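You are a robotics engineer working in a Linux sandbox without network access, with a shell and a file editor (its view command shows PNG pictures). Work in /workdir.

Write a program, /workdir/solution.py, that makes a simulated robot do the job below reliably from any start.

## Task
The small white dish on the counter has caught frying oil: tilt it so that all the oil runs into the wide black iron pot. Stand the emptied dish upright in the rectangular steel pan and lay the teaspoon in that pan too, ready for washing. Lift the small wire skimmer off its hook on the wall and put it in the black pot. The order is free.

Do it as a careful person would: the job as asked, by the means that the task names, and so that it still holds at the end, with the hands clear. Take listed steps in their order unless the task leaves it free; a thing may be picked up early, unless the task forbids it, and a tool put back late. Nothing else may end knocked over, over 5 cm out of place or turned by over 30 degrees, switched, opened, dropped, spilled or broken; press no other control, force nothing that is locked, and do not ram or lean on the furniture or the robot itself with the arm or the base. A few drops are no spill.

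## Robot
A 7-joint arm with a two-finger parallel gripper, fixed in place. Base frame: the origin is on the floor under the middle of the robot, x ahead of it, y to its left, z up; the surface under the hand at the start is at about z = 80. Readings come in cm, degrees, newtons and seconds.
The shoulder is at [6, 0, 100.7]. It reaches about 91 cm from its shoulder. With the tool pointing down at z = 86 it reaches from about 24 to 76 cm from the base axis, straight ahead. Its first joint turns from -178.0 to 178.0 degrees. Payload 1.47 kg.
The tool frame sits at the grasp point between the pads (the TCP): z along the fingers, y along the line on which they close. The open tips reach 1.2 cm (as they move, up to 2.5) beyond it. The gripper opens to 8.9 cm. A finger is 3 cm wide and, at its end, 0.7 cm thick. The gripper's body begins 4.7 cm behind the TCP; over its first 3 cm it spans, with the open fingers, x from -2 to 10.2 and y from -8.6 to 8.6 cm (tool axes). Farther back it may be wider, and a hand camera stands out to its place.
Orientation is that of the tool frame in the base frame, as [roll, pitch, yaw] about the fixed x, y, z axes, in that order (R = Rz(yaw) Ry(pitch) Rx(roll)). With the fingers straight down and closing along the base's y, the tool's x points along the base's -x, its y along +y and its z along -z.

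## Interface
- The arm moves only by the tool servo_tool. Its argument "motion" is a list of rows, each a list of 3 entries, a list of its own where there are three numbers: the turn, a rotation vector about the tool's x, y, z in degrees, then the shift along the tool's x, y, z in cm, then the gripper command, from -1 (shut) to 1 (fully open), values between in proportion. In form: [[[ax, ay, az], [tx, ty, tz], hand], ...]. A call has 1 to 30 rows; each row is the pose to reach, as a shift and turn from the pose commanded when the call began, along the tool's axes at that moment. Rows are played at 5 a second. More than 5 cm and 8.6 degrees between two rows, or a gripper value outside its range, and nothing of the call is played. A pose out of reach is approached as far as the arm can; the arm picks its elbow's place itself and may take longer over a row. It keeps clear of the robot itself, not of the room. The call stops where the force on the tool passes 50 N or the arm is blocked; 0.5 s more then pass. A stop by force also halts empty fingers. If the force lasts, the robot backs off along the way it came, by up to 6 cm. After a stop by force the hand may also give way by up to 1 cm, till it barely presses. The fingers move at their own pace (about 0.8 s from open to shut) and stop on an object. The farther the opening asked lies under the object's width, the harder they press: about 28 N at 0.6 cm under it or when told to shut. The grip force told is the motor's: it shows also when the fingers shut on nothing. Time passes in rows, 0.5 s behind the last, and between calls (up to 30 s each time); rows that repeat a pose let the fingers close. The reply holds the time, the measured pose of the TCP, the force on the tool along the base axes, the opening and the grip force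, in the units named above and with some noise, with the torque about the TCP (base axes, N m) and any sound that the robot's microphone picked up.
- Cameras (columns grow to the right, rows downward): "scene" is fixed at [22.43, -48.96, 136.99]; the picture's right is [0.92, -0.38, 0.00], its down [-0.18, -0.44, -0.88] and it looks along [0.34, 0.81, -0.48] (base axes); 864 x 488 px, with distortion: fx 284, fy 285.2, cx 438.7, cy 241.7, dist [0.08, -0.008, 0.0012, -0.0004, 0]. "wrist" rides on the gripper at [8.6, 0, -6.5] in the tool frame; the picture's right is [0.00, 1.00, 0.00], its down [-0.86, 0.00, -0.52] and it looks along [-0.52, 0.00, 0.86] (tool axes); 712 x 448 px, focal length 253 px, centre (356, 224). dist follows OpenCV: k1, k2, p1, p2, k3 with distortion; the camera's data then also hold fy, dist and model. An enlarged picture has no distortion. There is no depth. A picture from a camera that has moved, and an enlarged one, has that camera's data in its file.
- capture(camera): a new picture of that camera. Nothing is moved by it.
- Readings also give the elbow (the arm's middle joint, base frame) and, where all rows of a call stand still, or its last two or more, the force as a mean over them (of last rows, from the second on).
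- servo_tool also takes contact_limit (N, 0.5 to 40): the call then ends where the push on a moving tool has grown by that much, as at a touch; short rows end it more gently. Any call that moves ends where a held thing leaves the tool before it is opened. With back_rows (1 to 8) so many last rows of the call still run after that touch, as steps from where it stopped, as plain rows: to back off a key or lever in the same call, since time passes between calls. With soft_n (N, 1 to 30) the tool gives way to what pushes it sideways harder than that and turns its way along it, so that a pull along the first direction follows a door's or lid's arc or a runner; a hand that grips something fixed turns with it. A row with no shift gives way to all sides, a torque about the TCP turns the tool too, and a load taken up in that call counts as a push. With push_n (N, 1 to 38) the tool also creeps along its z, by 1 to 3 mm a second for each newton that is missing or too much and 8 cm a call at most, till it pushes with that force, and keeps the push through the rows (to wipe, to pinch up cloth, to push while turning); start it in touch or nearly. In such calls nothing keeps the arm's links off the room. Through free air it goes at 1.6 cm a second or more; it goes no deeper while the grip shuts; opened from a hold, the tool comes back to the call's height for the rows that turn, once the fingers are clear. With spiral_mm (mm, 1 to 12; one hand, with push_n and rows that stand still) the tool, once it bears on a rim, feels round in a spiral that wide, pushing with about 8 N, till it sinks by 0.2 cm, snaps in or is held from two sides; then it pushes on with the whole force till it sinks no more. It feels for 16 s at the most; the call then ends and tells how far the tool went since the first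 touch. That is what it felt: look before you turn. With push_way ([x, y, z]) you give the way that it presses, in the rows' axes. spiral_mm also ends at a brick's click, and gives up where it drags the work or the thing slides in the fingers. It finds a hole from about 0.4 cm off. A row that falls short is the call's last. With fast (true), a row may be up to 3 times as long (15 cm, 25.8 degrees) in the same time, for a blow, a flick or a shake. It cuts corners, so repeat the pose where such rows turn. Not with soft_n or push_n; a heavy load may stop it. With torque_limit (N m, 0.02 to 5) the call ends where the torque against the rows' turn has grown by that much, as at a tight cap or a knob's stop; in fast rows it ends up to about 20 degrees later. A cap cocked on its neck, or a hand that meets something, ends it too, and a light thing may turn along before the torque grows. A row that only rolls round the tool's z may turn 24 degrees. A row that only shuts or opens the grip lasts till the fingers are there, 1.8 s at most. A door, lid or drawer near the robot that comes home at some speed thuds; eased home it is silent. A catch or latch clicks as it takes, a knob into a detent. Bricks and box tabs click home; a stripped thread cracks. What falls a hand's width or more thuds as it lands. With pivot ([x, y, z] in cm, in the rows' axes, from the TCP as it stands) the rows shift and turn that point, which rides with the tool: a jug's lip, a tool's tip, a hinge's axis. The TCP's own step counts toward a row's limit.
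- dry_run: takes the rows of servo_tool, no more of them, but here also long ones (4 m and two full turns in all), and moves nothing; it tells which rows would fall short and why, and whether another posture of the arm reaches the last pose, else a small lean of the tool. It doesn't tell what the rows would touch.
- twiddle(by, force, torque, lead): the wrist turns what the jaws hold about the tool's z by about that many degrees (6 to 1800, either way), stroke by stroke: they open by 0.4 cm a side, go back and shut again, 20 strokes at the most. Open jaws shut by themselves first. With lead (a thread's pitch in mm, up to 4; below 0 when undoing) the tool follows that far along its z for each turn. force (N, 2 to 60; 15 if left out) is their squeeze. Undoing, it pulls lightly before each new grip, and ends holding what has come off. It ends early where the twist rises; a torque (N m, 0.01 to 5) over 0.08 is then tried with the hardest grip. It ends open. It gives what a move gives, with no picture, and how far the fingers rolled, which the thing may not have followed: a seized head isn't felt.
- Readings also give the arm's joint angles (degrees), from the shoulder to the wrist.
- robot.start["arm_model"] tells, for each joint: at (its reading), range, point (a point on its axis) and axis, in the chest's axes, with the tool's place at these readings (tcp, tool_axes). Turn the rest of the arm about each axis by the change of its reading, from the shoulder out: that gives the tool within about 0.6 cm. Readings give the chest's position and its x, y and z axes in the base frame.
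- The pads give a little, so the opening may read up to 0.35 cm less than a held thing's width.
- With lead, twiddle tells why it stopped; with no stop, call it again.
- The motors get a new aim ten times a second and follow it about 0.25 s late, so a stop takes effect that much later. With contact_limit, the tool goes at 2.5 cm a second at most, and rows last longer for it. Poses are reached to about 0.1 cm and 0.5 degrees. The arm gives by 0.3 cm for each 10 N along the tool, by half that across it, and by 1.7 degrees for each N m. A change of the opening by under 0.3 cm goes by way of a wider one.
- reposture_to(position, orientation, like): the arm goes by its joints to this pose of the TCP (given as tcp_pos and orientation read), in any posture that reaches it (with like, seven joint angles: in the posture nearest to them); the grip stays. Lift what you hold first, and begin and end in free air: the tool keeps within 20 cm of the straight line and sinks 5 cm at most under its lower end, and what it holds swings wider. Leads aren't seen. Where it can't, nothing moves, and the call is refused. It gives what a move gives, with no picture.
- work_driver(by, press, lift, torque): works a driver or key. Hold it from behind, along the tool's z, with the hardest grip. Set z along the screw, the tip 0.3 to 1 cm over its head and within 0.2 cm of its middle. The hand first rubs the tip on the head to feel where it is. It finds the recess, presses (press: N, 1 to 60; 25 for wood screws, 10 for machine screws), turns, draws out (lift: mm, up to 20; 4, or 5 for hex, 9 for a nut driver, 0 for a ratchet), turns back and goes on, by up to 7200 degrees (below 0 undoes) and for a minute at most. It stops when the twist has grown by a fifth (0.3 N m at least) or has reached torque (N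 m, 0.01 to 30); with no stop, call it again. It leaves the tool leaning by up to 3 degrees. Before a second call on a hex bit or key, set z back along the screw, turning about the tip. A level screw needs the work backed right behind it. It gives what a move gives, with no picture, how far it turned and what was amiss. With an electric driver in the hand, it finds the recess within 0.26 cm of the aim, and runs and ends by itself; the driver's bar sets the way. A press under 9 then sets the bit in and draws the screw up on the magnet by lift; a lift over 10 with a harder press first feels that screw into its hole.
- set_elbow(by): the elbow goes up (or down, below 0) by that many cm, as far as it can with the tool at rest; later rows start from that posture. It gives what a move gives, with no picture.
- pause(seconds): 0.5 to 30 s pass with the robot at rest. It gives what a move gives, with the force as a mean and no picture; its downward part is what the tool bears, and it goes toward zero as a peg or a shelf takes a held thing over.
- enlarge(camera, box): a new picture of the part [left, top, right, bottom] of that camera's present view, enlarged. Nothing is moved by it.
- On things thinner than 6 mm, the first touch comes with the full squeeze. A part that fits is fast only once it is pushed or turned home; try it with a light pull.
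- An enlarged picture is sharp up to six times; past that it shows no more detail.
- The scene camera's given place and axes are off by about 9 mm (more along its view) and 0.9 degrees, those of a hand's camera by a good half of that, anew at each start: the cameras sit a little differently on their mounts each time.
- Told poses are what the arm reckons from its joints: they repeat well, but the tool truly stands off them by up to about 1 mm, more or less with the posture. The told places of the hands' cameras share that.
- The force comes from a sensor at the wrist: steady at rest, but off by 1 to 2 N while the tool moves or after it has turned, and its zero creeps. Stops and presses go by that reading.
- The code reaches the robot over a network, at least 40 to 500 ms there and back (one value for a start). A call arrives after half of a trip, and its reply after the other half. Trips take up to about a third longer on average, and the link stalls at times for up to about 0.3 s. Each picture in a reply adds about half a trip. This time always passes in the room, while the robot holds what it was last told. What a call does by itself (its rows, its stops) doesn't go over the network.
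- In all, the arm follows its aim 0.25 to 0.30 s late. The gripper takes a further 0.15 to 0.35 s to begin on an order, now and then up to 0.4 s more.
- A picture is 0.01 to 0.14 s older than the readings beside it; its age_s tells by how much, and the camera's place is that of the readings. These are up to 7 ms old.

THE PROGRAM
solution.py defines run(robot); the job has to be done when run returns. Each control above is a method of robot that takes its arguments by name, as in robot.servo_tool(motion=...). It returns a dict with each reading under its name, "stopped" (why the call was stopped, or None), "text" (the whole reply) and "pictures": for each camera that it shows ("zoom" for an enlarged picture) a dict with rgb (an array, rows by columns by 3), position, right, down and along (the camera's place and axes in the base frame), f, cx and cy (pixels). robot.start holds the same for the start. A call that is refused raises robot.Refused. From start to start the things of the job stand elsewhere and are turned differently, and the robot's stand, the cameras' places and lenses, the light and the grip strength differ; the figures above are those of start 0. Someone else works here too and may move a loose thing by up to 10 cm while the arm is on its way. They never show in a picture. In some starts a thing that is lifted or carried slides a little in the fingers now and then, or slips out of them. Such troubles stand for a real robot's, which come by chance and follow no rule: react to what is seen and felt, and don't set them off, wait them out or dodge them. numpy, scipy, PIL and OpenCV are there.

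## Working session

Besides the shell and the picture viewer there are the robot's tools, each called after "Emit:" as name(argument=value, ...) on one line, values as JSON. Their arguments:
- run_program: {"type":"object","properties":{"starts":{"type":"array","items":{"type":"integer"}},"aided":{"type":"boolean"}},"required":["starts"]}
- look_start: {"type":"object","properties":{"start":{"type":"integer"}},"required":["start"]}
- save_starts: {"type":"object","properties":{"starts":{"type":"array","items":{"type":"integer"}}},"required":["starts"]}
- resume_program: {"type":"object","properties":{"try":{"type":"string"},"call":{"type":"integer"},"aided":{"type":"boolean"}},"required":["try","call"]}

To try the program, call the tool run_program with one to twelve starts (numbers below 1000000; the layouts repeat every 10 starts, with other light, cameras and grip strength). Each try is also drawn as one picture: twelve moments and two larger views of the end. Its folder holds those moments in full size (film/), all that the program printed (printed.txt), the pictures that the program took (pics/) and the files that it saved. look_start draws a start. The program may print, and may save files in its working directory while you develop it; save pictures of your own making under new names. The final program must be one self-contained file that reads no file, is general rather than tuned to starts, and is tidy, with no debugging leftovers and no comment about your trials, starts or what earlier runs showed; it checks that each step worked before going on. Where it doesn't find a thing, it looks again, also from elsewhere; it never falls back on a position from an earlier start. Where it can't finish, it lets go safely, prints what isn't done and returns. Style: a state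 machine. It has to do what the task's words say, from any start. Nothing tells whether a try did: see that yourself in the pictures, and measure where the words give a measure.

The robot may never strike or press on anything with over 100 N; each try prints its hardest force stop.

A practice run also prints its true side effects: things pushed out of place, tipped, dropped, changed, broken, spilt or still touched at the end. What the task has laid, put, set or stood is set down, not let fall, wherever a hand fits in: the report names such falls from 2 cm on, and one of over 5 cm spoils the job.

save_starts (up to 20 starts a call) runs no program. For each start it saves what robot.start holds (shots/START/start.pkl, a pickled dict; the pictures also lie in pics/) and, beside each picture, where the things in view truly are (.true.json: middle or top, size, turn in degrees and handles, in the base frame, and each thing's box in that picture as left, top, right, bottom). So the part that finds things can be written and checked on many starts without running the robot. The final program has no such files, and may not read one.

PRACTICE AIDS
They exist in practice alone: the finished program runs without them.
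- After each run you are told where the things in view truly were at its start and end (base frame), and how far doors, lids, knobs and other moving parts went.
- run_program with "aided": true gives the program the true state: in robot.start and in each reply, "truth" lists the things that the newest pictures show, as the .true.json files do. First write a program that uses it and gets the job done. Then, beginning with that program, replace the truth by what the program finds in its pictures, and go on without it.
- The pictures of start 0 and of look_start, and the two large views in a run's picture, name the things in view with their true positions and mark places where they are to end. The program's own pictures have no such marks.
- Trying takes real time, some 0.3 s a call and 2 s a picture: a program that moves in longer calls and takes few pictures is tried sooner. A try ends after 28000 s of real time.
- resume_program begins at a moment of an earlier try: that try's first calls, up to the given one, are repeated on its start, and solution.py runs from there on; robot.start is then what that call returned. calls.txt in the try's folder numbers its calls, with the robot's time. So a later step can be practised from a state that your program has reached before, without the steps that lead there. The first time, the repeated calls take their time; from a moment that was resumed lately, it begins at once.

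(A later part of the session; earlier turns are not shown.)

```bash
cd /workdir; cat dev/p3_see.py dev/p4_models.py
```

```text
# ---------------------------------------------------------------- pictures

def edge_field(rgb):
    """Edges as vectors at twice their normal's angle, and their strength, which levels off with contrast."""
    shades = cv2.GaussianBlur(np.sqrt(rgb.astype(np.float32) + 10), None, 0.7)
    right, down = (cv2.Scharr(shades, cv2.CV_32F, *order, scale=1 / 32) for order in ((1, 0), (0, 1)))
    field = np.dstack([(right ** 2 - down ** 2).mean(axis=2), (2 * right * down).mean(axis=2)])
    shading = np.sqrt(sum((cv2.GaussianBlur(slope, None, 4) ** 2).mean(axis=2) for slope in (right, down)))
    strength = np.maximum(np.sqrt(np.linalg.norm(field, axis=2)) - shading, 0)
    strength /= cv2.GaussianBlur(cv2.dilate(strength, np.ones((3, 3))), None, 1) + 0.25
    return cv2.GaussianBlur(np.dstack([unit(field), np.ones_like(strength)]) * strength[..., None], None, 0.8)


def texture(rgb):
    """A grey picture without the slow changes of light."""
    shades = np.log(cv2.cvtColor(rgb, cv2.COLOR_RGB2GRAY).astype(np.float32) + 25)
    detail = cv2.GaussianBlur(shades, None, 0.8) - cv2.GaussianBlur(shades, None, 5)
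    return (128 + 120 * np.tanh(4 * detail)).astype(np.uint8)


def sampled(image, pixels, border=cv2.BORDER_CONSTANT):
    return cv2.remap(image, np.clip(pixels, -9, 9999).astype(np.float32), None, cv2.INTER_LINEAR, borderMode=border)


@dataclasses.dataclass
class View:
    """A picture of the hand camera."""

    picture: dict
    mount: np.ndarray  # the camera's shift and turn from its told place
    blockers: list  # clouds of points which hide what lies behind them
    scale: float = 1.0

    def __post_init__(self):
        picture = self.picture
        told = Rotation.from_matrix(np.column_stack([picture["right"], picture["down"], picture["along"]]))
        self.origin = picture["position"] + told.apply(self.mount[:3])
        self.axes = (told * Rotation.from_rotvec(self.mount[3:], degrees=True)).as_matrix()
        self.focal, self.centre = self.scale * picture["f"], self.scale * np.array([picture["cx"], picture["cy"]]) - 0.5

    def project(self, points):
        local = (points - self.origin) @ self.axes
        return local[..., :2] / np.maximum(local[..., 2:], 0.01) * self.focal + self.centre

    def rays(self, pixels):
        return unit(np.column_stack([(pixels - self.centre) / self.focal, np.ones(len(pixels))]) @ self.axes.T)

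    def share_seen(self, points):
        return sampled(self.clear, self.project(points[None])).mean()

    def rgb(self):
        return cv2.resize(np.asarray(self.picture["rgb"], np.uint8), None, None, self.scale, self.scale, cv2.INTER_AREA)

    def clear(self):
        """1 where no blocker hides the room."""
        mask = np.ones(self.rgb.shape[:2], np.uint8)
        for points in self.blockers:
            ahead = points[(points - self.origin) @ self.axes[:, 2] > 1]
            if len(ahead):
                cv2.fillConvexPoly(mask, cv2.convexHull(self.project(ahead).astype(np.int32)), 0)
        return cv2.erode(mask, np.ones((5, 5)), borderValue=0)

    def edges(self):
        """The edge field, with the mask as its last layer."""
        return np.dstack([edge_field(self.rgb), np.ones_like(self.clear)]) * self.clear[..., None]

    @property
    def counter_homography(self):
        lens = np.array([[self.focal, 0, self.centre[0]], [0, self.focal, self.centre[1]], [0, 0, 1]])
        return lens @ self.axes.T @ np.column_stack([direction(0), direction(90), COUNTER_Z * UP - self.origin])


def matches(first, second):
    """Pixels of the same spots in two views."""
    warp, size = first.counter_homography @ np.linalg.inv(second.counter_homography), first.clear.shape[::-1]
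    here = texture(first.rgb)
    there = texture(cv2.warpPerspective(second.rgb, warp, size, flags=cv2.INTER_CUBIC, borderMode=cv2.BORDER_REPLICATE))
    shared = cv2.erode(first.clear & cv2.warpPerspective(second.clear, warp, size), np.ones((15, 15)), borderValue=0)
    spots = cv2.goodFeaturesToTrack(here, 300, 0.03, 7, mask=shared, blockSize=5)
    if spots is None:
        return np.zeros((2, 0, 2))
    found, tracked, mismatch = cv2.calcOpticalFlowPyrLK(here, there, spots, None, winSize=(13, 13))
    back = cv2.calcOpticalFlowPyrLK(there, here, found, None, winSize=(13, 13))[0]
    good = (tracked > 0) & (mismatch < 20) & (np.linalg.norm(back - spots, axis=2) < 0.3)
    return spots[good], cv2.perspectiveTransform(found, np.linalg.inv(warp))[good]


def camera_mount(views):
    """The mount with which the rays of matching pixels meet."""
    pairs = [(a, b, *matches(views[a], views[b])) for a, b in itertools.combinations(range(len(views)), 2)
             if gap(views[a].origin, views[b].origin) > 3]

    def misses(mount):
        mounted, found = [dataclasses.replace(view, mount=mount) for view in views], [0.3 * mount]
        for a, b, here, there in pairs:
            base, rays = unit(mounted[b].origin - mounted[a].origin), mounted[b].rays(there)
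            planes = np.cross(base, mounted[a].rays(here)), np.cross(base, rays)
            found.append(mounted[a].focal * (planes[0] * rays).sum(axis=1) / np.linalg.norm(np.hstack(planes), axis=1))
        return np.concatenate(found)

    mount = np.zeros(6)
    for tolerance in (3, 1, 0.3, 0.15):
        mount = least_squares(misses, mount, loss="cauchy", f_scale=tolerance).x
    if np.sum(np.abs(misses(mount)) < 0.3) < 80:
        raise StepFailed("the pictures have too little in common to gauge the camera")
    return mount


class Outline:
    """A thing's edges in its own frame.

    Each part is a list of lines. Along the busy lines the picture has edges of any direction, and
    along the calm ones it has none. A score of 'sure' or more tells the thing from its look-alikes.
    """

    def __init__(self, *parts, spacing, sure, turns=(0,), busy=(), calm=()):
        parts = [*parts, busy, calm] if busy else [*parts, calm]
        points, tangents, owners = [], [], []
        for owner, lines in enumerate(parts):
            for line in map(np.array, lines):
                marks = np.r_[0, np.cumsum(np.linalg.norm(np.diff(line, axis=0), axis=1))]
                stops = np.linspace(0, marks[-1], int(marks[-1] / spacing) + 2)
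                line = np.column_stack([np.interp(stops, marks, values) for values in line.T])
                points += list((line[1:] + line[:-1]) / 2)
                tangents += list(unit(np.diff(line, axis=0)))
                owners += [owner] * (len(line) - 1)
        self.spacing, self.sure, self.turns = spacing, sure, turns
        self.points, self.tangents = np.array(points), np.array(tangents)
        self.radius = np.linalg.norm(self.points[:, :2], axis=1).max()
        members = np.equal.outer(range(len(parts)), owners)
        self.weights = members / np.maximum(members.sum(axis=1, keepdims=True), 1)
        self.undirected = members[-2 if busy else -1:].any(axis=0)

    def wanted(self, tangents):
        """What each point asks of the edge field, given the tangents in the picture."""
        x, y = unit(tangents).T
        return np.where(self.undirected[:, None], [0, 0, 1], np.column_stack([y * y - x * x, -2 * x * y, 0 * x]))

    @staticmethod
    def rating(support):
        """Joins the parts' edge support to one figure, which is low if any part is missing."""
        return np.exp(np.log(np.maximum(support[:-1], 0) + 1e-3).mean(axis=0)) - 0.35 * support[-1]

    def support(self, views, pose):
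        """For each part, the sum of its edge support and of its share in sight over the views."""
        points = from_pose(pose, [self.points, self.points + 0.05 * self.tangents])
        support, seen = 0, 0
        for view in views:
            pixels, onward = view.project(points)
            edges = sampled(view.edges, pixels[None])[0]
            support += self.weights @ (edges[:, :3] * self.wanted(onward - pixels)).sum(axis=1)
            seen += self.weights @ edges[:, 3]
        return support, seen

    def score(self, views, pose):
        support, seen = self.support(views, pose)
        return self.rating(support / np.maximum(seen, 0.6))

    def refine(self, views, pose, free):
        """The best score near the pose, changing only these of its entries, and the pose that has it."""
        steps = np.diag(np.repeat([1, np.degrees(1 / self.radius)], 3))[list(free)]
        simplex = 0.25 * np.eye(len(free) + 1, len(free), -1)
        best = minimize(lambda change: -self.score(views, pose + change @ steps), simplex[0], method="Nelder-Mead",
                        options={"initial_simplex": simplex, "xatol": 0.01, "fatol": 0.001})
        return -best.fun, pose + best.x @ steps

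    def candidates(self, views, plane, low, high, turns, count=8):
        """The likeliest poses with the thing's foot on a rectangle of the plane, at one of these turns."""
        cell, reach = self.spacing, int(self.radius / self.spacing) + 2
        xs, ys = (first + cell * np.arange(-reach, int((last - first) / cell) + reach + 1, 0.5) for first, last in zip(low, high))
        grid = from_pose(plane, np.dstack(np.meshgrid(xs, ys, np.median(self.points[:, 2]))))
        field, visible = 0, 0
        for view in views:
            pixels = view.project(grid)
            clear = sampled(view.clear, pixels).astype(np.float32)[..., None]
            field += edge_field(sampled(view.rgb, pixels, cv2.BORDER_REPLICATE)) * clear
            visible += clear
        layers = cv2.split(cv2.pyrDown(field / np.maximum(visible, len(views) / 2)))
        maps = []
        for turn in turns:
            turned = axes_of(make_pose(UP, turn))[:2]
            columns, rows = np.round(turned @ self.points.T / cell).astype(int) + reach
            support = []
            for weights in self.weights:
                stamps = np.zeros((2 * reach + 1, 2 * reach + 1, 3), np.float32)
                np.add.at(stamps, (rows, columns), self.wanted(self.tangents @ turned.T) * weights[:, None])
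                support.append(sum(cv2.matchTemplate(layer, stamp, cv2.TM_CCORR)
                                   for layer, stamp in zip(layers, cv2.split(stamps)) if stamp.any()))
            maps.append(self.rating(support))
        best, best_turn = np.max(maps, axis=0), np.argmax(maps, axis=0)
        peaks = np.argwhere((best == cv2.dilate(best, np.ones((5, 5)))) & (best > 0.02))
        return [make_pose(from_pose(plane, [low[0] + column * cell, low[1] + row * cell, 0]),
                          plane[3] + turns[best_turn[row, column]], *plane[4:])
                for row, column in sorted(peaks, key=lambda peak: -best[tuple(peak)])[:count]]


# ---------------------------------------------------------------- shapes of the kitchen and its things

def both_sides(*points):
    return [np.array(points), np.array(points) * [1, -1, 1]]


def pan_sides(inset):
    length, width = PAN_HALF - [PAN_CORNER, inset]
    return both_sides((-length, width, PAN_HEIGHT), (length, width, PAN_HEIGHT))


def pan_ends(inset):
    corner = circle(PAN_CORNER - inset, 8, 90) + [*(PAN_HALF - PAN_CORNER), PAN_HEIGHT]
    return [line * [side, 1, 1] for side in (1, -1) for line in both_sides(corner[0] * [1, 0, 1], *corner)]


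# The kitchen's own frame has its origin on the counter, under the shelf's front corner on the
# fryers' side. Its x runs toward the wall and its y along the shelf.
FIXTURES = {
    "shelf": ((0, 0, SHELF_HEIGHT - 1.6), (SHELF_DEPTH, SHELF_LENGTH, SHELF_HEIGHT)),
    "near leg": ((0, 0, 0), (2.7, 2.7, SHELF_HEIGHT)),
    "far leg": ((0, SHELF_LENGTH - 2.7, 0), (2.7, SHELF_LENGTH, SHELF_HEIGHT)),
    "things on the shelf": ((10, 20, SHELF_HEIGHT), (SHELF_DEPTH, SHELF_LENGTH, SHELF_HEIGHT + 12)),
    "wall under the window": ((SHELF_DEPTH, -200, -80), (99, 200, 33)),
    "wall beside the window": ((SHELF_DEPTH, 16.4, -80), (99, 200, 200)),
    "window": ((SHELF_DEPTH + 4.5, -200, -80), (99, 200, 200)),
    "hood": ((11, -200, 74), (99, 30, 200)),
    "supply box": ((19, -60, 0), (99, -7, 16)),
    "fryer backs": ((10, -200, 0), (99, COUNTER_END, 14)),
    "fryer covers": ((COUNTER_FRONT, -200, -80), (99, COUNTER_END, 2)),
    "fryer handles": ((-22, -200, 0), (-12, COUNTER_END - 10, 6.5)),
}
SHELF_CORNERS = np.array([(1, 0, 1), (0, 0, 1), (0, 1, 1), (1, 1, 1), (1, 0, 1)]) * [SHELF_DEPTH, SHELF_LENGTH, SHELF_HEIGHT]
SHELF_EDGES = [[edge] for edge in itertools.pairwise(SHELF_CORNERS)]
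COUNTER_EDGES = [[(COUNTER_FRONT, COUNTER_END, 0), (COUNTER_FRONT, SHELF_LENGTH, 0)],
                 [(COUNTER_FRONT, COUNTER_END, 1.1), (0, COUNTER_END, 1.1)]]

# The spoon's x points to its bowl, and the skimmer's to its hanging loop.
SPOON_BOWL = [circle(1, 24) * [2.3, 1.42, 0] + [4.7, 0, 0.95]]
SPOON_HANDLE = both_sides((-7, 0, 0.2), *np.linspace((-6.7, 0.42, 0.25), (2.3, 0.2, 1.05), 7))
SKIMMER_RING = [circle(5.2, 36) - [6.5, 0, 0]]
SKIMMER_ROD = both_sides(*np.linspace((-1.3, 0.38, 0), (7.3, 0.38, 0), 6))
SKIMMER_LOOP = both_sides((7.3, 0.1, 0), (9.35, 1.4, 0), (11.8, 1.4, 0))

OUTLINES = {
    "shelf": Outline(*SHELF_EDGES, spacing=0.8, sure=0.2, turns=range(-90, 91, 2)),
    "kitchen": Outline(*SHELF_EDGES, COUNTER_EDGES, spacing=0.8, sure=0.22),
    "dish": Outline([circle(4.28, 48) + 2.85 * UP], spacing=0.25, sure=0.32, calm=[circle(2, 24) + 2 * UP]),
    "pot": Outline([circle(13.8, 72) + 9.5 * UP], spacing=0.5, sure=0.26),
    "pan": Outline(pan_ends(0) + pan_ends(PAN_FLANGE), pan_sides(0) + pan_sides(PAN_FLANGE),
                   spacing=0.4, sure=0.36, turns=range(0, 180, 4)),
    "spoon": Outline(SPOON_BOWL, SPOON_HANDLE, spacing=0.25, sure=0.23, turns=range(0, 360, 4),
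                     busy=[circle(1, 24) * [1.7, 0.8, 0] + [4.7, 0, 0.7]],
                     calm=both_sides((-7.8, 0, 0.2), (-7.2, 1.1, 0.2), (1.7, 1, 1), (3.5, 2.1, 1), (6, 2, 1), (7.8, 0.3, 1))),
    "skimmer": Outline(SKIMMER_RING, SKIMMER_ROD, SKIMMER_LOOP, spacing=0.25, sure=0.24, turns=range(0, 360, 3)),
}
BODIES = {
    "shelf": block((0, SHELF_DEPTH, 0, SHELF_LENGTH, SHELF_HEIGHT - 1.6), (0, SHELF_DEPTH, 0, SHELF_LENGTH, SHELF_HEIGHT), 2),
    "dish": np.vstack([circle(DISH_RADIUS, 16) + DISH_HEIGHT * UP, circle(2.5, 8)]),
    "spoon": np.vstack(SPOON_BOWL + SPOON_HANDLE),
    "skimmer": np.vstack(SKIMMER_RING + SKIMMER_ROD + SKIMMER_LOOP),
}
```

```bash
cd /workdir; cat dev/p2_arm.py
```

```text
# ---------------------------------------------------------------- the arm

class Kinematics:
    """The arm's joints, to foresee the postures it takes along a route."""

    def __init__(self, start):
        model, chest = start["arm_model"], np.array(start["chest position"])
        self.reference = np.array(model["at"])
        self.low, self.high = np.array(model["range"]).T
        self.points = np.array(model["point"]) + chest
        self.axes = unit(np.array(model["axis"]))
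        self.tcp = np.array(model["tcp"]) + chest
        self.hand = np.array(model["tool_axes"]).T * HAND_TO_TOOL

    def forward(self, joints):
        """TCP, the hand's axes, and each joint's point and axis."""
        turns = Rotation.from_rotvec(self.axes * (joints - self.reference)[:, None], degrees=True).as_matrix()
        rotation, shift, points, axes = np.eye(3), np.zeros(3), [], []
        for point, axis, turn in zip(self.points, self.axes, turns):
            points.append(rotation @ point + shift)
            axes.append(rotation @ axis)
            shift = shift + rotation @ (point - turn @ point)
            rotation = rotation @ turn
        return rotation @ self.tcp + shift, rotation @ self.hand, np.array(points), np.array(axes)

    def solve(self, joints, pose, rounds=12):
        """The joints that reach the pose with the least change, or None."""
        wanted = axes_of(pose)
        for _ in range(rounds):
            tcp, hand, points, axes = self.forward(joints)
            error = np.r_[(pose[:3] - tcp) / 30, Rotation.from_matrix(wanted @ hand.T).as_rotvec()]
            if np.linalg.norm(error) < 0.003:
                return joints
            jacobian = np.vstack([np.cross(axes, tcp - points).T / 30, axes.T])
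            step = np.degrees(jacobian.T @ np.linalg.solve(jacobian @ jacobian.T + 1e-4 * np.eye(6), error))
            joints = joints + step * min(1, 12 / np.abs(step).max())
        return None

    def slack(self, joints):
        """Degrees left to the nearest end of a joint."""
        return min((joints - self.low).min(), (self.high - joints).min())


class Arm:
    """Moves the hand along routes of poses and knows what it holds."""

    def __init__(self, robot):
        self.robot, self.reading = robot, robot.start
        self.pose = pose_of(self.reading["tcp_pos"], self.tool_axes * HAND_TO_TOOL)
        self.opening = FULL_OPENING
        self.held, self.held_pose, self.held_width = None, None, None

    @property
    def joints(self):
        return np.array(self.reading["joint angles"])

    @property
    def width(self):
        return self.reading["gripper_width"]

    @property
    def tool_axes(self):
        return Rotation.from_euler("xyz", self.reading["orientation"], degrees=True).as_matrix()

    @property
    def load(self):
        """Points on the held thing in the hand's frame, as a list of no or one array."""
        return [from_pose(self.held_pose, BODIES[self.held])] if self.held else []

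    @property
    def skin(self):
        return np.vstack([hand_skin(self.width), *self.load])

    def pose_setting(self, target):
        """The pose of the hand which gives the held thing this pose."""
        return untwisted(composed(target, relative(self.held_pose, np.zeros(6))))

    def row(self, turn, shift):
        return [list(map(float, turn)), list(map(float, shift)), 2 * self.opening / FULL_OPENING - 1]

    def rows(self, poses):
        axes, rows, turn = self.tool_axes, [], np.zeros(3)
        for pose in poses:
            before, turn = turn, Rotation.from_matrix(axes.T @ axes_of(pose) * HAND_TO_TOOL).as_rotvec(degrees=True)
            if np.linalg.norm(turn - before) > 180:
                turn = turn - 360 * unit(turn)
            rows.append(self.row(turn, (pose[:3] - self.reading["tcp_pos"]) @ axes))
        return rows

    def can_follow(self, route):
        rows = self.rows(subdivided([self.pose, *route], 20, 20)[:30])
        return "would fall short" not in self.robot.dry_run(motion=rows)

    def note(self, reading):
        self.reading = reading
        if self.held and (self.width < self.held_width / 3 or "left the tool" in (reading["stopped"] or "")):
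            lost, self.held = self.held, None
            raise Slipped(lost)

    def take_home_posture(self, heading):
        """Elbow up and wrist in the middle of its range. The hand has to be high in free air."""
        home = home_pose(heading)
        reading = self.robot.reposture_to(position=home[:3].tolist(), orientation=[180, 0, float(heading)],
                                          like=[float(heading), -22, 0, 96, 0, 106, 0])
        self.reading = reading
        self.pose = untwisted(pose_of(reading["tcp_pos"], self.tool_axes * HAND_TO_TOOL))
        self.note(reading)
        if steps_between(self.pose, home, 0.5, 2) > 1:
            raise StepFailed("the arm did not reach its home posture")

    def play(self, poses, **options):
        """One call. Returns whether it ran to its end."""
        way = [self.pose, *subdivided([self.pose, *poses], 1, 0.3)]
        self.reading = self.robot.servo_tool(motion=self.rows(poses), **options)
        finished = not self.reading["stopped"] and "out of reach" not in self.reading["text"]
        self.pose = way[-1]
        if not finished:
            tcp, axes = np.array(self.reading["tcp_pos"]), self.tool_axes * HAND_TO_TOOL
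            nearest = min(way, key=lambda pose: gap(pose, tcp) + 50 * np.linalg.norm(axes_of(pose) - axes))
            self.pose = make_pose(tcp, *nearest[3:])
        self.note(self.reading)
        return finished

    def move(self, *route, speed=18.0, turn_rate=38.0):
        """Follows the route, easing in and out, at up to that many cm and degrees a second."""
        route = np.array([self.pose, *route])
        lengths = [steps_between(a, b, speed / 5, turn_rate / 5) + 1e-6 for a, b in itertools.pairwise(route)]
        marks = np.r_[0, np.cumsum(lengths)]
        calls = int(np.ceil(marks[-1] / 26))
        for call in range(calls):
            count = int(np.ceil(marks[-1] / calls)) + 3
            pace = np.minimum(np.minimum(np.arange(count) + 1, count - np.arange(count)), 4)
            times = (call + np.cumsum(pace) / pace.sum()) * marks[-1] / calls
            if not self.play(np.column_stack([np.interp(times, marks, part) for part in route.T])):
                raise StepFailed(f"a move was cut short ({self.reading['stopped'] or 'out of reach'})")

    def feel(self, pose, speed=2.5, force=3.0):
        """Goes straight to the pose but stops at a touch. Returns whether there was one."""
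        poses = subdivided([self.pose, pose], speed / 5, 2)
        return not all(self.play(poses[first:first + 30], contact_limit=force) for first in range(0, len(poses), 30))

    def wait(self, seconds):
        self.note(self.robot.pause(seconds=seconds))

    def set_opening(self, opening):
        self.held = None
        if opening != self.opening:
            self.opening = opening
            self.note(self.robot.servo_tool(motion=[self.row(np.zeros(3), np.zeros(3))]))

    def grip(self, name, place, least, most):
        """Shuts the fingers on the thing at that place; they have to stop within these widths."""
        opening = self.opening
        self.set_opening(0.0)
        width = self.width
        if not least <= width <= most:
            self.set_opening(opening)
            raise StepFailed(f"the fingers shut to {width} cm, which is no good hold on the {name}")
        self.held, self.held_pose, self.held_width = name, relative(self.pose, place), width


# ---------------------------------------------------------------- keeping clear

class Room:
    """Where the kitchen's furniture and the loose things were last seen."""

    def __init__(self):
        self.kitchen = None
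        self.places = {}

    @property
    def to_wall(self):
        return direction(self.kitchen[3])

    def outside(self, vessel, points):
        """How far points lie outside the rim of the pot or the pan, seen from above."""
        flat = to_pose(self.places[vessel], points)[..., :2]
        if vessel == "pot":
            return np.linalg.norm(flat, axis=-1) - POT_RADIUS
        return box_distance(flat, PAN_CORNER - PAN_HALF, PAN_HALF - PAN_CORNER) - PAN_CORNER

    def holds(self, vessel, name):
        if vessel not in self.places or name not in self.places:
            return False
        points = from_pose(self.places[name], BODIES[name])
        rim = COUNTER_Z + (POT_HEIGHT if vessel == "pot" else PAN_HEIGHT)
        return self.outside(vessel, points).max() < 0 and points[:, 2].mean() < rim

    def floor_under(self, point):
        if box_distance(to_pose(self.kitchen, point), (0, 0, SHELF_HEIGHT - 1), (99, SHELF_LENGTH, 99)) < 0:
            return COUNTER_Z + SHELF_HEIGHT
        return COUNTER_Z + VESSEL_FLOOR * any(self.outside(vessel, point) < 0 for vessel in {"pot", "pan"} & set(self.places))

    def distances_from(self, name, points):
        local = to_pose(self.places[name], points)
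        if name == "pot":
            return wall_distance(self.outside(name, points), local[:, 2], -3.5, -0.5, 0, POT_HEIGHT)
        if name == "pan":
            return wall_distance(self.outside(name, points), local[:, 2], -2.6, -PAN_FLANGE, 0, PAN_HEIGHT)
        if name in ("spoon", "skimmer"):
            return box_distance(local, BODIES[name].min(axis=0), BODIES[name].max(axis=0))
        top = (DISH_RADIUS, DISH_HEIGHT) if name == "dish" else (TIMER_RADIUS, TIMER_HEIGHT)
        return box_distance(np.column_stack([np.hypot(local[:, 0], local[:, 1]), local[:, 2]]), (-9, -5), top)

    def distances(self, points, ignore=()):
        """Each point's distance from the nearest obstacle. Finger tips may come close to the counter."""
        local = to_pose(self.kitchen, points)
        low, high = local.min(axis=0) - 10, local.max(axis=0) + 10
        found = [box_distance(local, *box) for box in FIXTURES.values() if (box[0] < high).all() and (low < box[1]).all()]
        found += [self.distances_from(name, points) for name in self.places if name not in ignore]
        return np.min([local[:, 2] + 1.5, *found], axis=0)

    def clearance(self, poses, skin, ignore=()):
        return self.distances(np.vstack([from_pose(pose, skin) for pose in poses]), ignore).min()


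class Planner:
    """Picks routes that the arm can follow without touching anything."""

    def __init__(self, arm, room):
        self.arm, self.room, self.kinematics = arm, room, Kinematics(arm.robot.start)

    @staticmethod
    def strain(pose):
        """A small cost for poses that twist the wrist far or fold or stretch the arm."""
        twist = abs(pose[3] - azimuth(pose))
        wrist = gap(from_pose(pose, WRIST_IN_HAND), SHOULDER)
        return twist / 900 + max(twist - 120, 0) / 100 + max(30 - wrist, wrist - 64, 0) / 6

    def descents(self, cost, route, skin, ignore, enough):
        """Options to enter the route from above or, to get under the shelf, from the room's side."""
        inner = self.room.clearance([route[0], *subdivided(route, 3, 9)], skin, ignore)
        for back in (0, 6, 12) if inner > 0.2 else ():
            outer = shifted(route[0], back * (0.3 * UP - self.room.to_wall))
            clear = min(inner, self.room.clearance(subdivided([route[0], outer, shifted(outer, 9 * UP)], 3, 9), skin, ignore))
            yield cost + self.strain(route[-1]) - min(clear, enough) + back / 100, [outer, *route]
            if clear >= min(inner, enough):
                break

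    def way_to(self, pose, skin, ignore=()):
        """Up to the lowest travel height that is clear, across, and down to the pose."""
        start = self.arm.pose
        for height in TRAVEL_HEIGHTS:
            across = [at_height(start, max(start[2], height)), at_height(pose, max(pose[2], height))]
            if self.room.clearance([across[0], *subdivided(across, 3, 9)], skin, ignore) > 2.4:
                break
        return [*across, pose]

    def touches(self, route, skin, ignore):
        margin = min(0.2, self.room.clearance([self.arm.pose], skin, ignore) - 0.1)
        return self.room.clearance(subdivided(route, 2, 5), skin, ignore) < margin

    def effort(self, route):
        """A cost for swinging joints fast or near their ends; endless where the arm's links can't follow."""
        joints, skin = self.arm.joints, self.arm.skin[::4]
        least_slack = min(6, self.kinematics.slack(joints) - 0.5)
        effort = 0.0
        for pose in subdivided([self.arm.pose, *route], 2.5, 7):
            before, joints = joints, self.kinematics.solve(joints, pose)
            if joints is None or self.kinematics.slack(joints) < least_slack:
                return np.inf
            elbow, wrist = self.kinematics.forward(joints)[2][3:5]
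            hand = from_pose(pose, skin)
            if (self.room.distances(np.vstack([np.linspace(elbow, wrist, 8), from_pose(pose, WRIST_IN_HAND)])).min() < 8
                    or segment_distance(hand, SHOULDER - 30 * UP, SHOULDER).min() < 9
                    or segment_distance(hand, SHOULDER, elbow).min() < 9):
                return np.inf
            effort = max(effort, (np.abs(joints - before).max() - 14) / 30, (20 - self.kinematics.slack(joints)) / 30)
        return effort

    def choose(self, purpose, options, skin=None, ignore=()):
        """Of (cost, route) options, the cheapest that works: the way to its start, and the route.

        The skin is what has to stay clear along the route itself, if that is not the hand as it is now.
        """
        travelling = self.arm.skin
        rated = []
        for cost, route in sorted(options, key=lambda option: option[0])[:120]:
            if len(rated) >= 12 or sum(total < cost for total, _, _ in rated) >= 3:
                break
            way = self.way_to(route[0], travelling, ignore)
            if not (self.touches([self.arm.pose, *way], travelling, ignore)
                    or self.touches(route, travelling if skin is None else skin, ignore)):
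                total = cost + self.effort([*way, *route])
                rated += [(total, way, route)] if total < np.inf else []
        for _, way, route in sorted(rated, key=lambda option: option[0]):
            if self.arm.can_follow([*way, *route]):
                return way, route
        raise StepFailed(f"there is no clear way to {purpose}")
```

```bash
cd /workdir; cat dev/p5_eyes.py
```

```text
# ---------------------------------------------------------------- finding things

def best_of(rated):
    return max(rated, key=lambda entry: entry[0], default=(0.0, None))


class Eyes:
    """Finds things in the hand camera's pictures and enters their places in the room."""

    def __init__(self, arm, room):
        self.arm, self.room = arm, room
        self.mount = np.zeros(6)

    def view_of(self, reply, with_load=True):
        clouds = finger_skins(self.arm.width) + (self.arm.load if with_load else [])
        return View(reply["pictures"]["wrist"], self.mount, [from_pose(self.arm.pose, cloud) for cloud in clouds])

    def capture(self, with_load=True):
        return self.view_of(self.arm.robot.capture(camera="wrist"), with_load)

    def calibrate(self, views):
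        """Gauges the camera's mount and returns the views corrected for it."""
        self.mount = camera_mount(views)
        return [dataclasses.replace(view, mount=self.mount) for view in views]

    def find_kitchen(self, views):
        shelf, kitchen = OUTLINES["shelf"], OUTLINES["kitchen"]
        poses = shelf.candidates(views, make_pose(COUNTER_Z * UP), (0, -70), (90, 70), shelf.turns)
        score, pose = best_of(kitchen.refine(views, pose, (0, 1, 3)) for pose in poses)
        if score < kitchen.sure:
            raise StepFailed("the shelf and the counter's edges are not to be seen")
        self.room.kitchen = pose

    def find_timer(self, views):
        """The timer is no part of the job, but it stands tall enough to be in the way. Its top is a red disc."""
        steps = np.arange(COUNTER_FRONT, SHELF_DEPTH, 0.4), np.arange(COUNTER_END, SHELF_LENGTH, 0.4), TIMER_HEIGHT
        grid = from_pose(self.room.kitchen, np.dstack(np.meshgrid(*steps)))
        disc = cv2.getStructuringElement(cv2.MORPH_ELLIPSE, (15, 15)).astype(float)
        for view in views:
            colours = sampled(view.rgb, view.project(grid)).astype(float)
            red = colours[..., 0] > np.maximum(1.7 * colours[..., 1:].max(axis=2), 70)
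            cover = cv2.filter2D(red.astype(float), -1, disc / disc.sum())
            if cover.max() > 0.8 and view.origin[2] > COUNTER_Z + 20:
                top = grid[np.unravel_index(cv2.blur(cover, (5, 5)).argmax(), cover.shape)]
                self.room.places["timer"] = make_pose(top - TIMER_HEIGHT * UP)

    def suited(self, views, point):
        """The views made ready for a thing at this point: coarser from close by, and with the shelf in front."""
        under_shelf = point[2] < COUNTER_Z + SHELF_HEIGHT - 2
        shelf = [from_pose(self.room.kitchen, BODIES["shelf"])] if under_shelf else []
        return [dataclasses.replace(view, blockers=view.blockers + shelf, scale=0.5 if gap(view.origin, point) < 17 else 1.0)
                for view in views]

    def fit(self, name, views, pose):
        """Refines a pose in the ways in which the thing is free to lie."""
        if name in ("dish", "spoon"):
            pose = at_height(pose, self.room.floor_under(pose[:3]))
        free = {"dish": (0, 1), "pot": (0, 1), "pan": (0, 1, 3), "spoon": (0, 1, 3), "skimmer": (0, 1, 2, 3, 4)}[name]
        return OUTLINES[name].refine(views, pose, (0, 1, 2) if is_hanging(pose) else free)

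    def haunts(self, name):
        """The heights over the counter where the thing may lie, each with a rectangle in the kitchen's frame."""
        counter = (COUNTER_FRONT, COUNTER_END + 2), (SHELF_DEPTH, SHELF_LENGTH - 10)
        if name != "skimmer":
            return [(0, *counter)]
        return [(0.6, *counter), (POT_HEIGHT / 2, *counter), (SHELF_HEIGHT + 0.6, (0, 0), (SHELF_DEPTH, SHELF_LENGTH))]

    def search(self, name, views, near=None):
        """The best score and pose of the thing lying within a hand's length of that point, or anywhere."""
        outline, kitchen, rated = OUTLINES[name], self.room.kitchen, []
        for height, low, high in self.haunts(name):
            plane = shifted(kitchen, height * UP)
            if near is not None:
                middle = to_pose(kitchen, near[:3])[:2]
                low, high = np.clip([middle - 14, middle + 14], low, high)
            ready = self.suited(views, plane if near is None else at_height(near, plane[2]))
            poses = outline.candidates(ready, plane, low, high, outline.turns, 30)
            if name in BODIES:
                poses = [pose for pose in poses if self.room.clearance([pose], BODIES[name], BODIES) > -0.7]
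            rated += [self.fit(name, ready, pose) for pose in poses[:8]]
        return best_of(rated)

    def search_wall(self, views):
        wall = make_pose(from_pose(self.room.kitchen, [SHELF_DEPTH, 0, 0]), self.room.kitchen[3], 90)
        poses = OUTLINES["skimmer"].candidates(views, wall, (SHELF_HEIGHT + 10, -60), (75, 60), [0])
        return best_of(self.fit("skimmer", views, pose) for pose in poses)

    def accept(self, name, score, pose):
        """Enters the pose if the score is good enough, and tells whether it was."""
        if score >= OUTLINES[name].sure:
            self.room.places[name] = pose
        return score >= OUTLINES[name].sure

    def follow(self, name, view):
        """Finds a known thing again, where it was or else nearby, and tells whether that worked."""
        last, sure = self.room.places[name], OUTLINES[name].sure
        score, pose = self.fit(name, self.suited([view], last), last)
        if score < sure and not is_hanging(last):
            rival_score, rival = self.search(name, [view], last)
            if rival_score > score + 0.05 and self.accept(name, rival_score, rival):
                return True
        return self.accept(name, 1.7 * score, pose)

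    def review(self, view):
        """Follows the things that the view should show. Returns for each of them whether it was found."""
        self.find_timer([view])
        found = {}
        for name in ("pot", "pan", "dish", "spoon", "skimmer"):
            place = self.room.places.get(name)
            if place is not None and self.suited([view], place)[0].share_seen(from_pose(place, OUTLINES[name].points)) > 0.45:
                found[name] = self.follow(name, view)
        return found

    def regauge_load(self):
        """Finds how the held thing now sits between the pads, and returns the view."""
        arm, outline = self.arm, OUTLINES[self.arm.held]
        view = dataclasses.replace(self.capture(with_load=False), scale=0.5)

        def slid(slide):
            return composed(make_pose((slide[0], 0, slide[1]), 0, 15 * slide[2]), arm.held_pose)

        def rating(slide):
            support, seen = outline.support([view], composed(arm.pose, slid(slide)))
            return support[:-1].sum() / max(seen[:-1].sum(), 0.3) - 0.02 * np.linalg.norm(slide)

        coarse = max(itertools.product(np.arange(-1.5, 1.6, 0.25), np.arange(-1.5, 0.6, 0.25), np.arange(-1, 1.1, 0.5)), key=rating)
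        fine = minimize(lambda slide: -rating(slide), coarse, method="Nelder-Mead",
                        options={"initial_simplex": coarse + 0.15 * np.eye(4, 3, -1), "xatol": 0.01, "fatol": 0.001})
        if -fine.fun > max(outline.sure, rating(np.zeros(3)) + 0.08):
            arm.held_pose = slid(fine.x)
        return view

    @staticmethod
    def sees_oil(view, dish):
        """Whether the dish's bottom is in sight and much more yellow than its rim."""
        def yellowness(points):
            red, green, blue = sampled(view.rgb, view.project(from_pose(dish, points[None])))[0].T + 5.0
            return np.median(1 - 2 * blue / (red + green))

        bottom = np.vstack([circle(radius, 24) for radius in (0.5, 1, 1.5)]) + UP
        looks_in = unit(to_pose(dish, view.origin))[2] > 0.7
        return looks_in and yellowness(bottom) - yellowness(circle(4, 48) + 2.9 * UP) > 0.12
```

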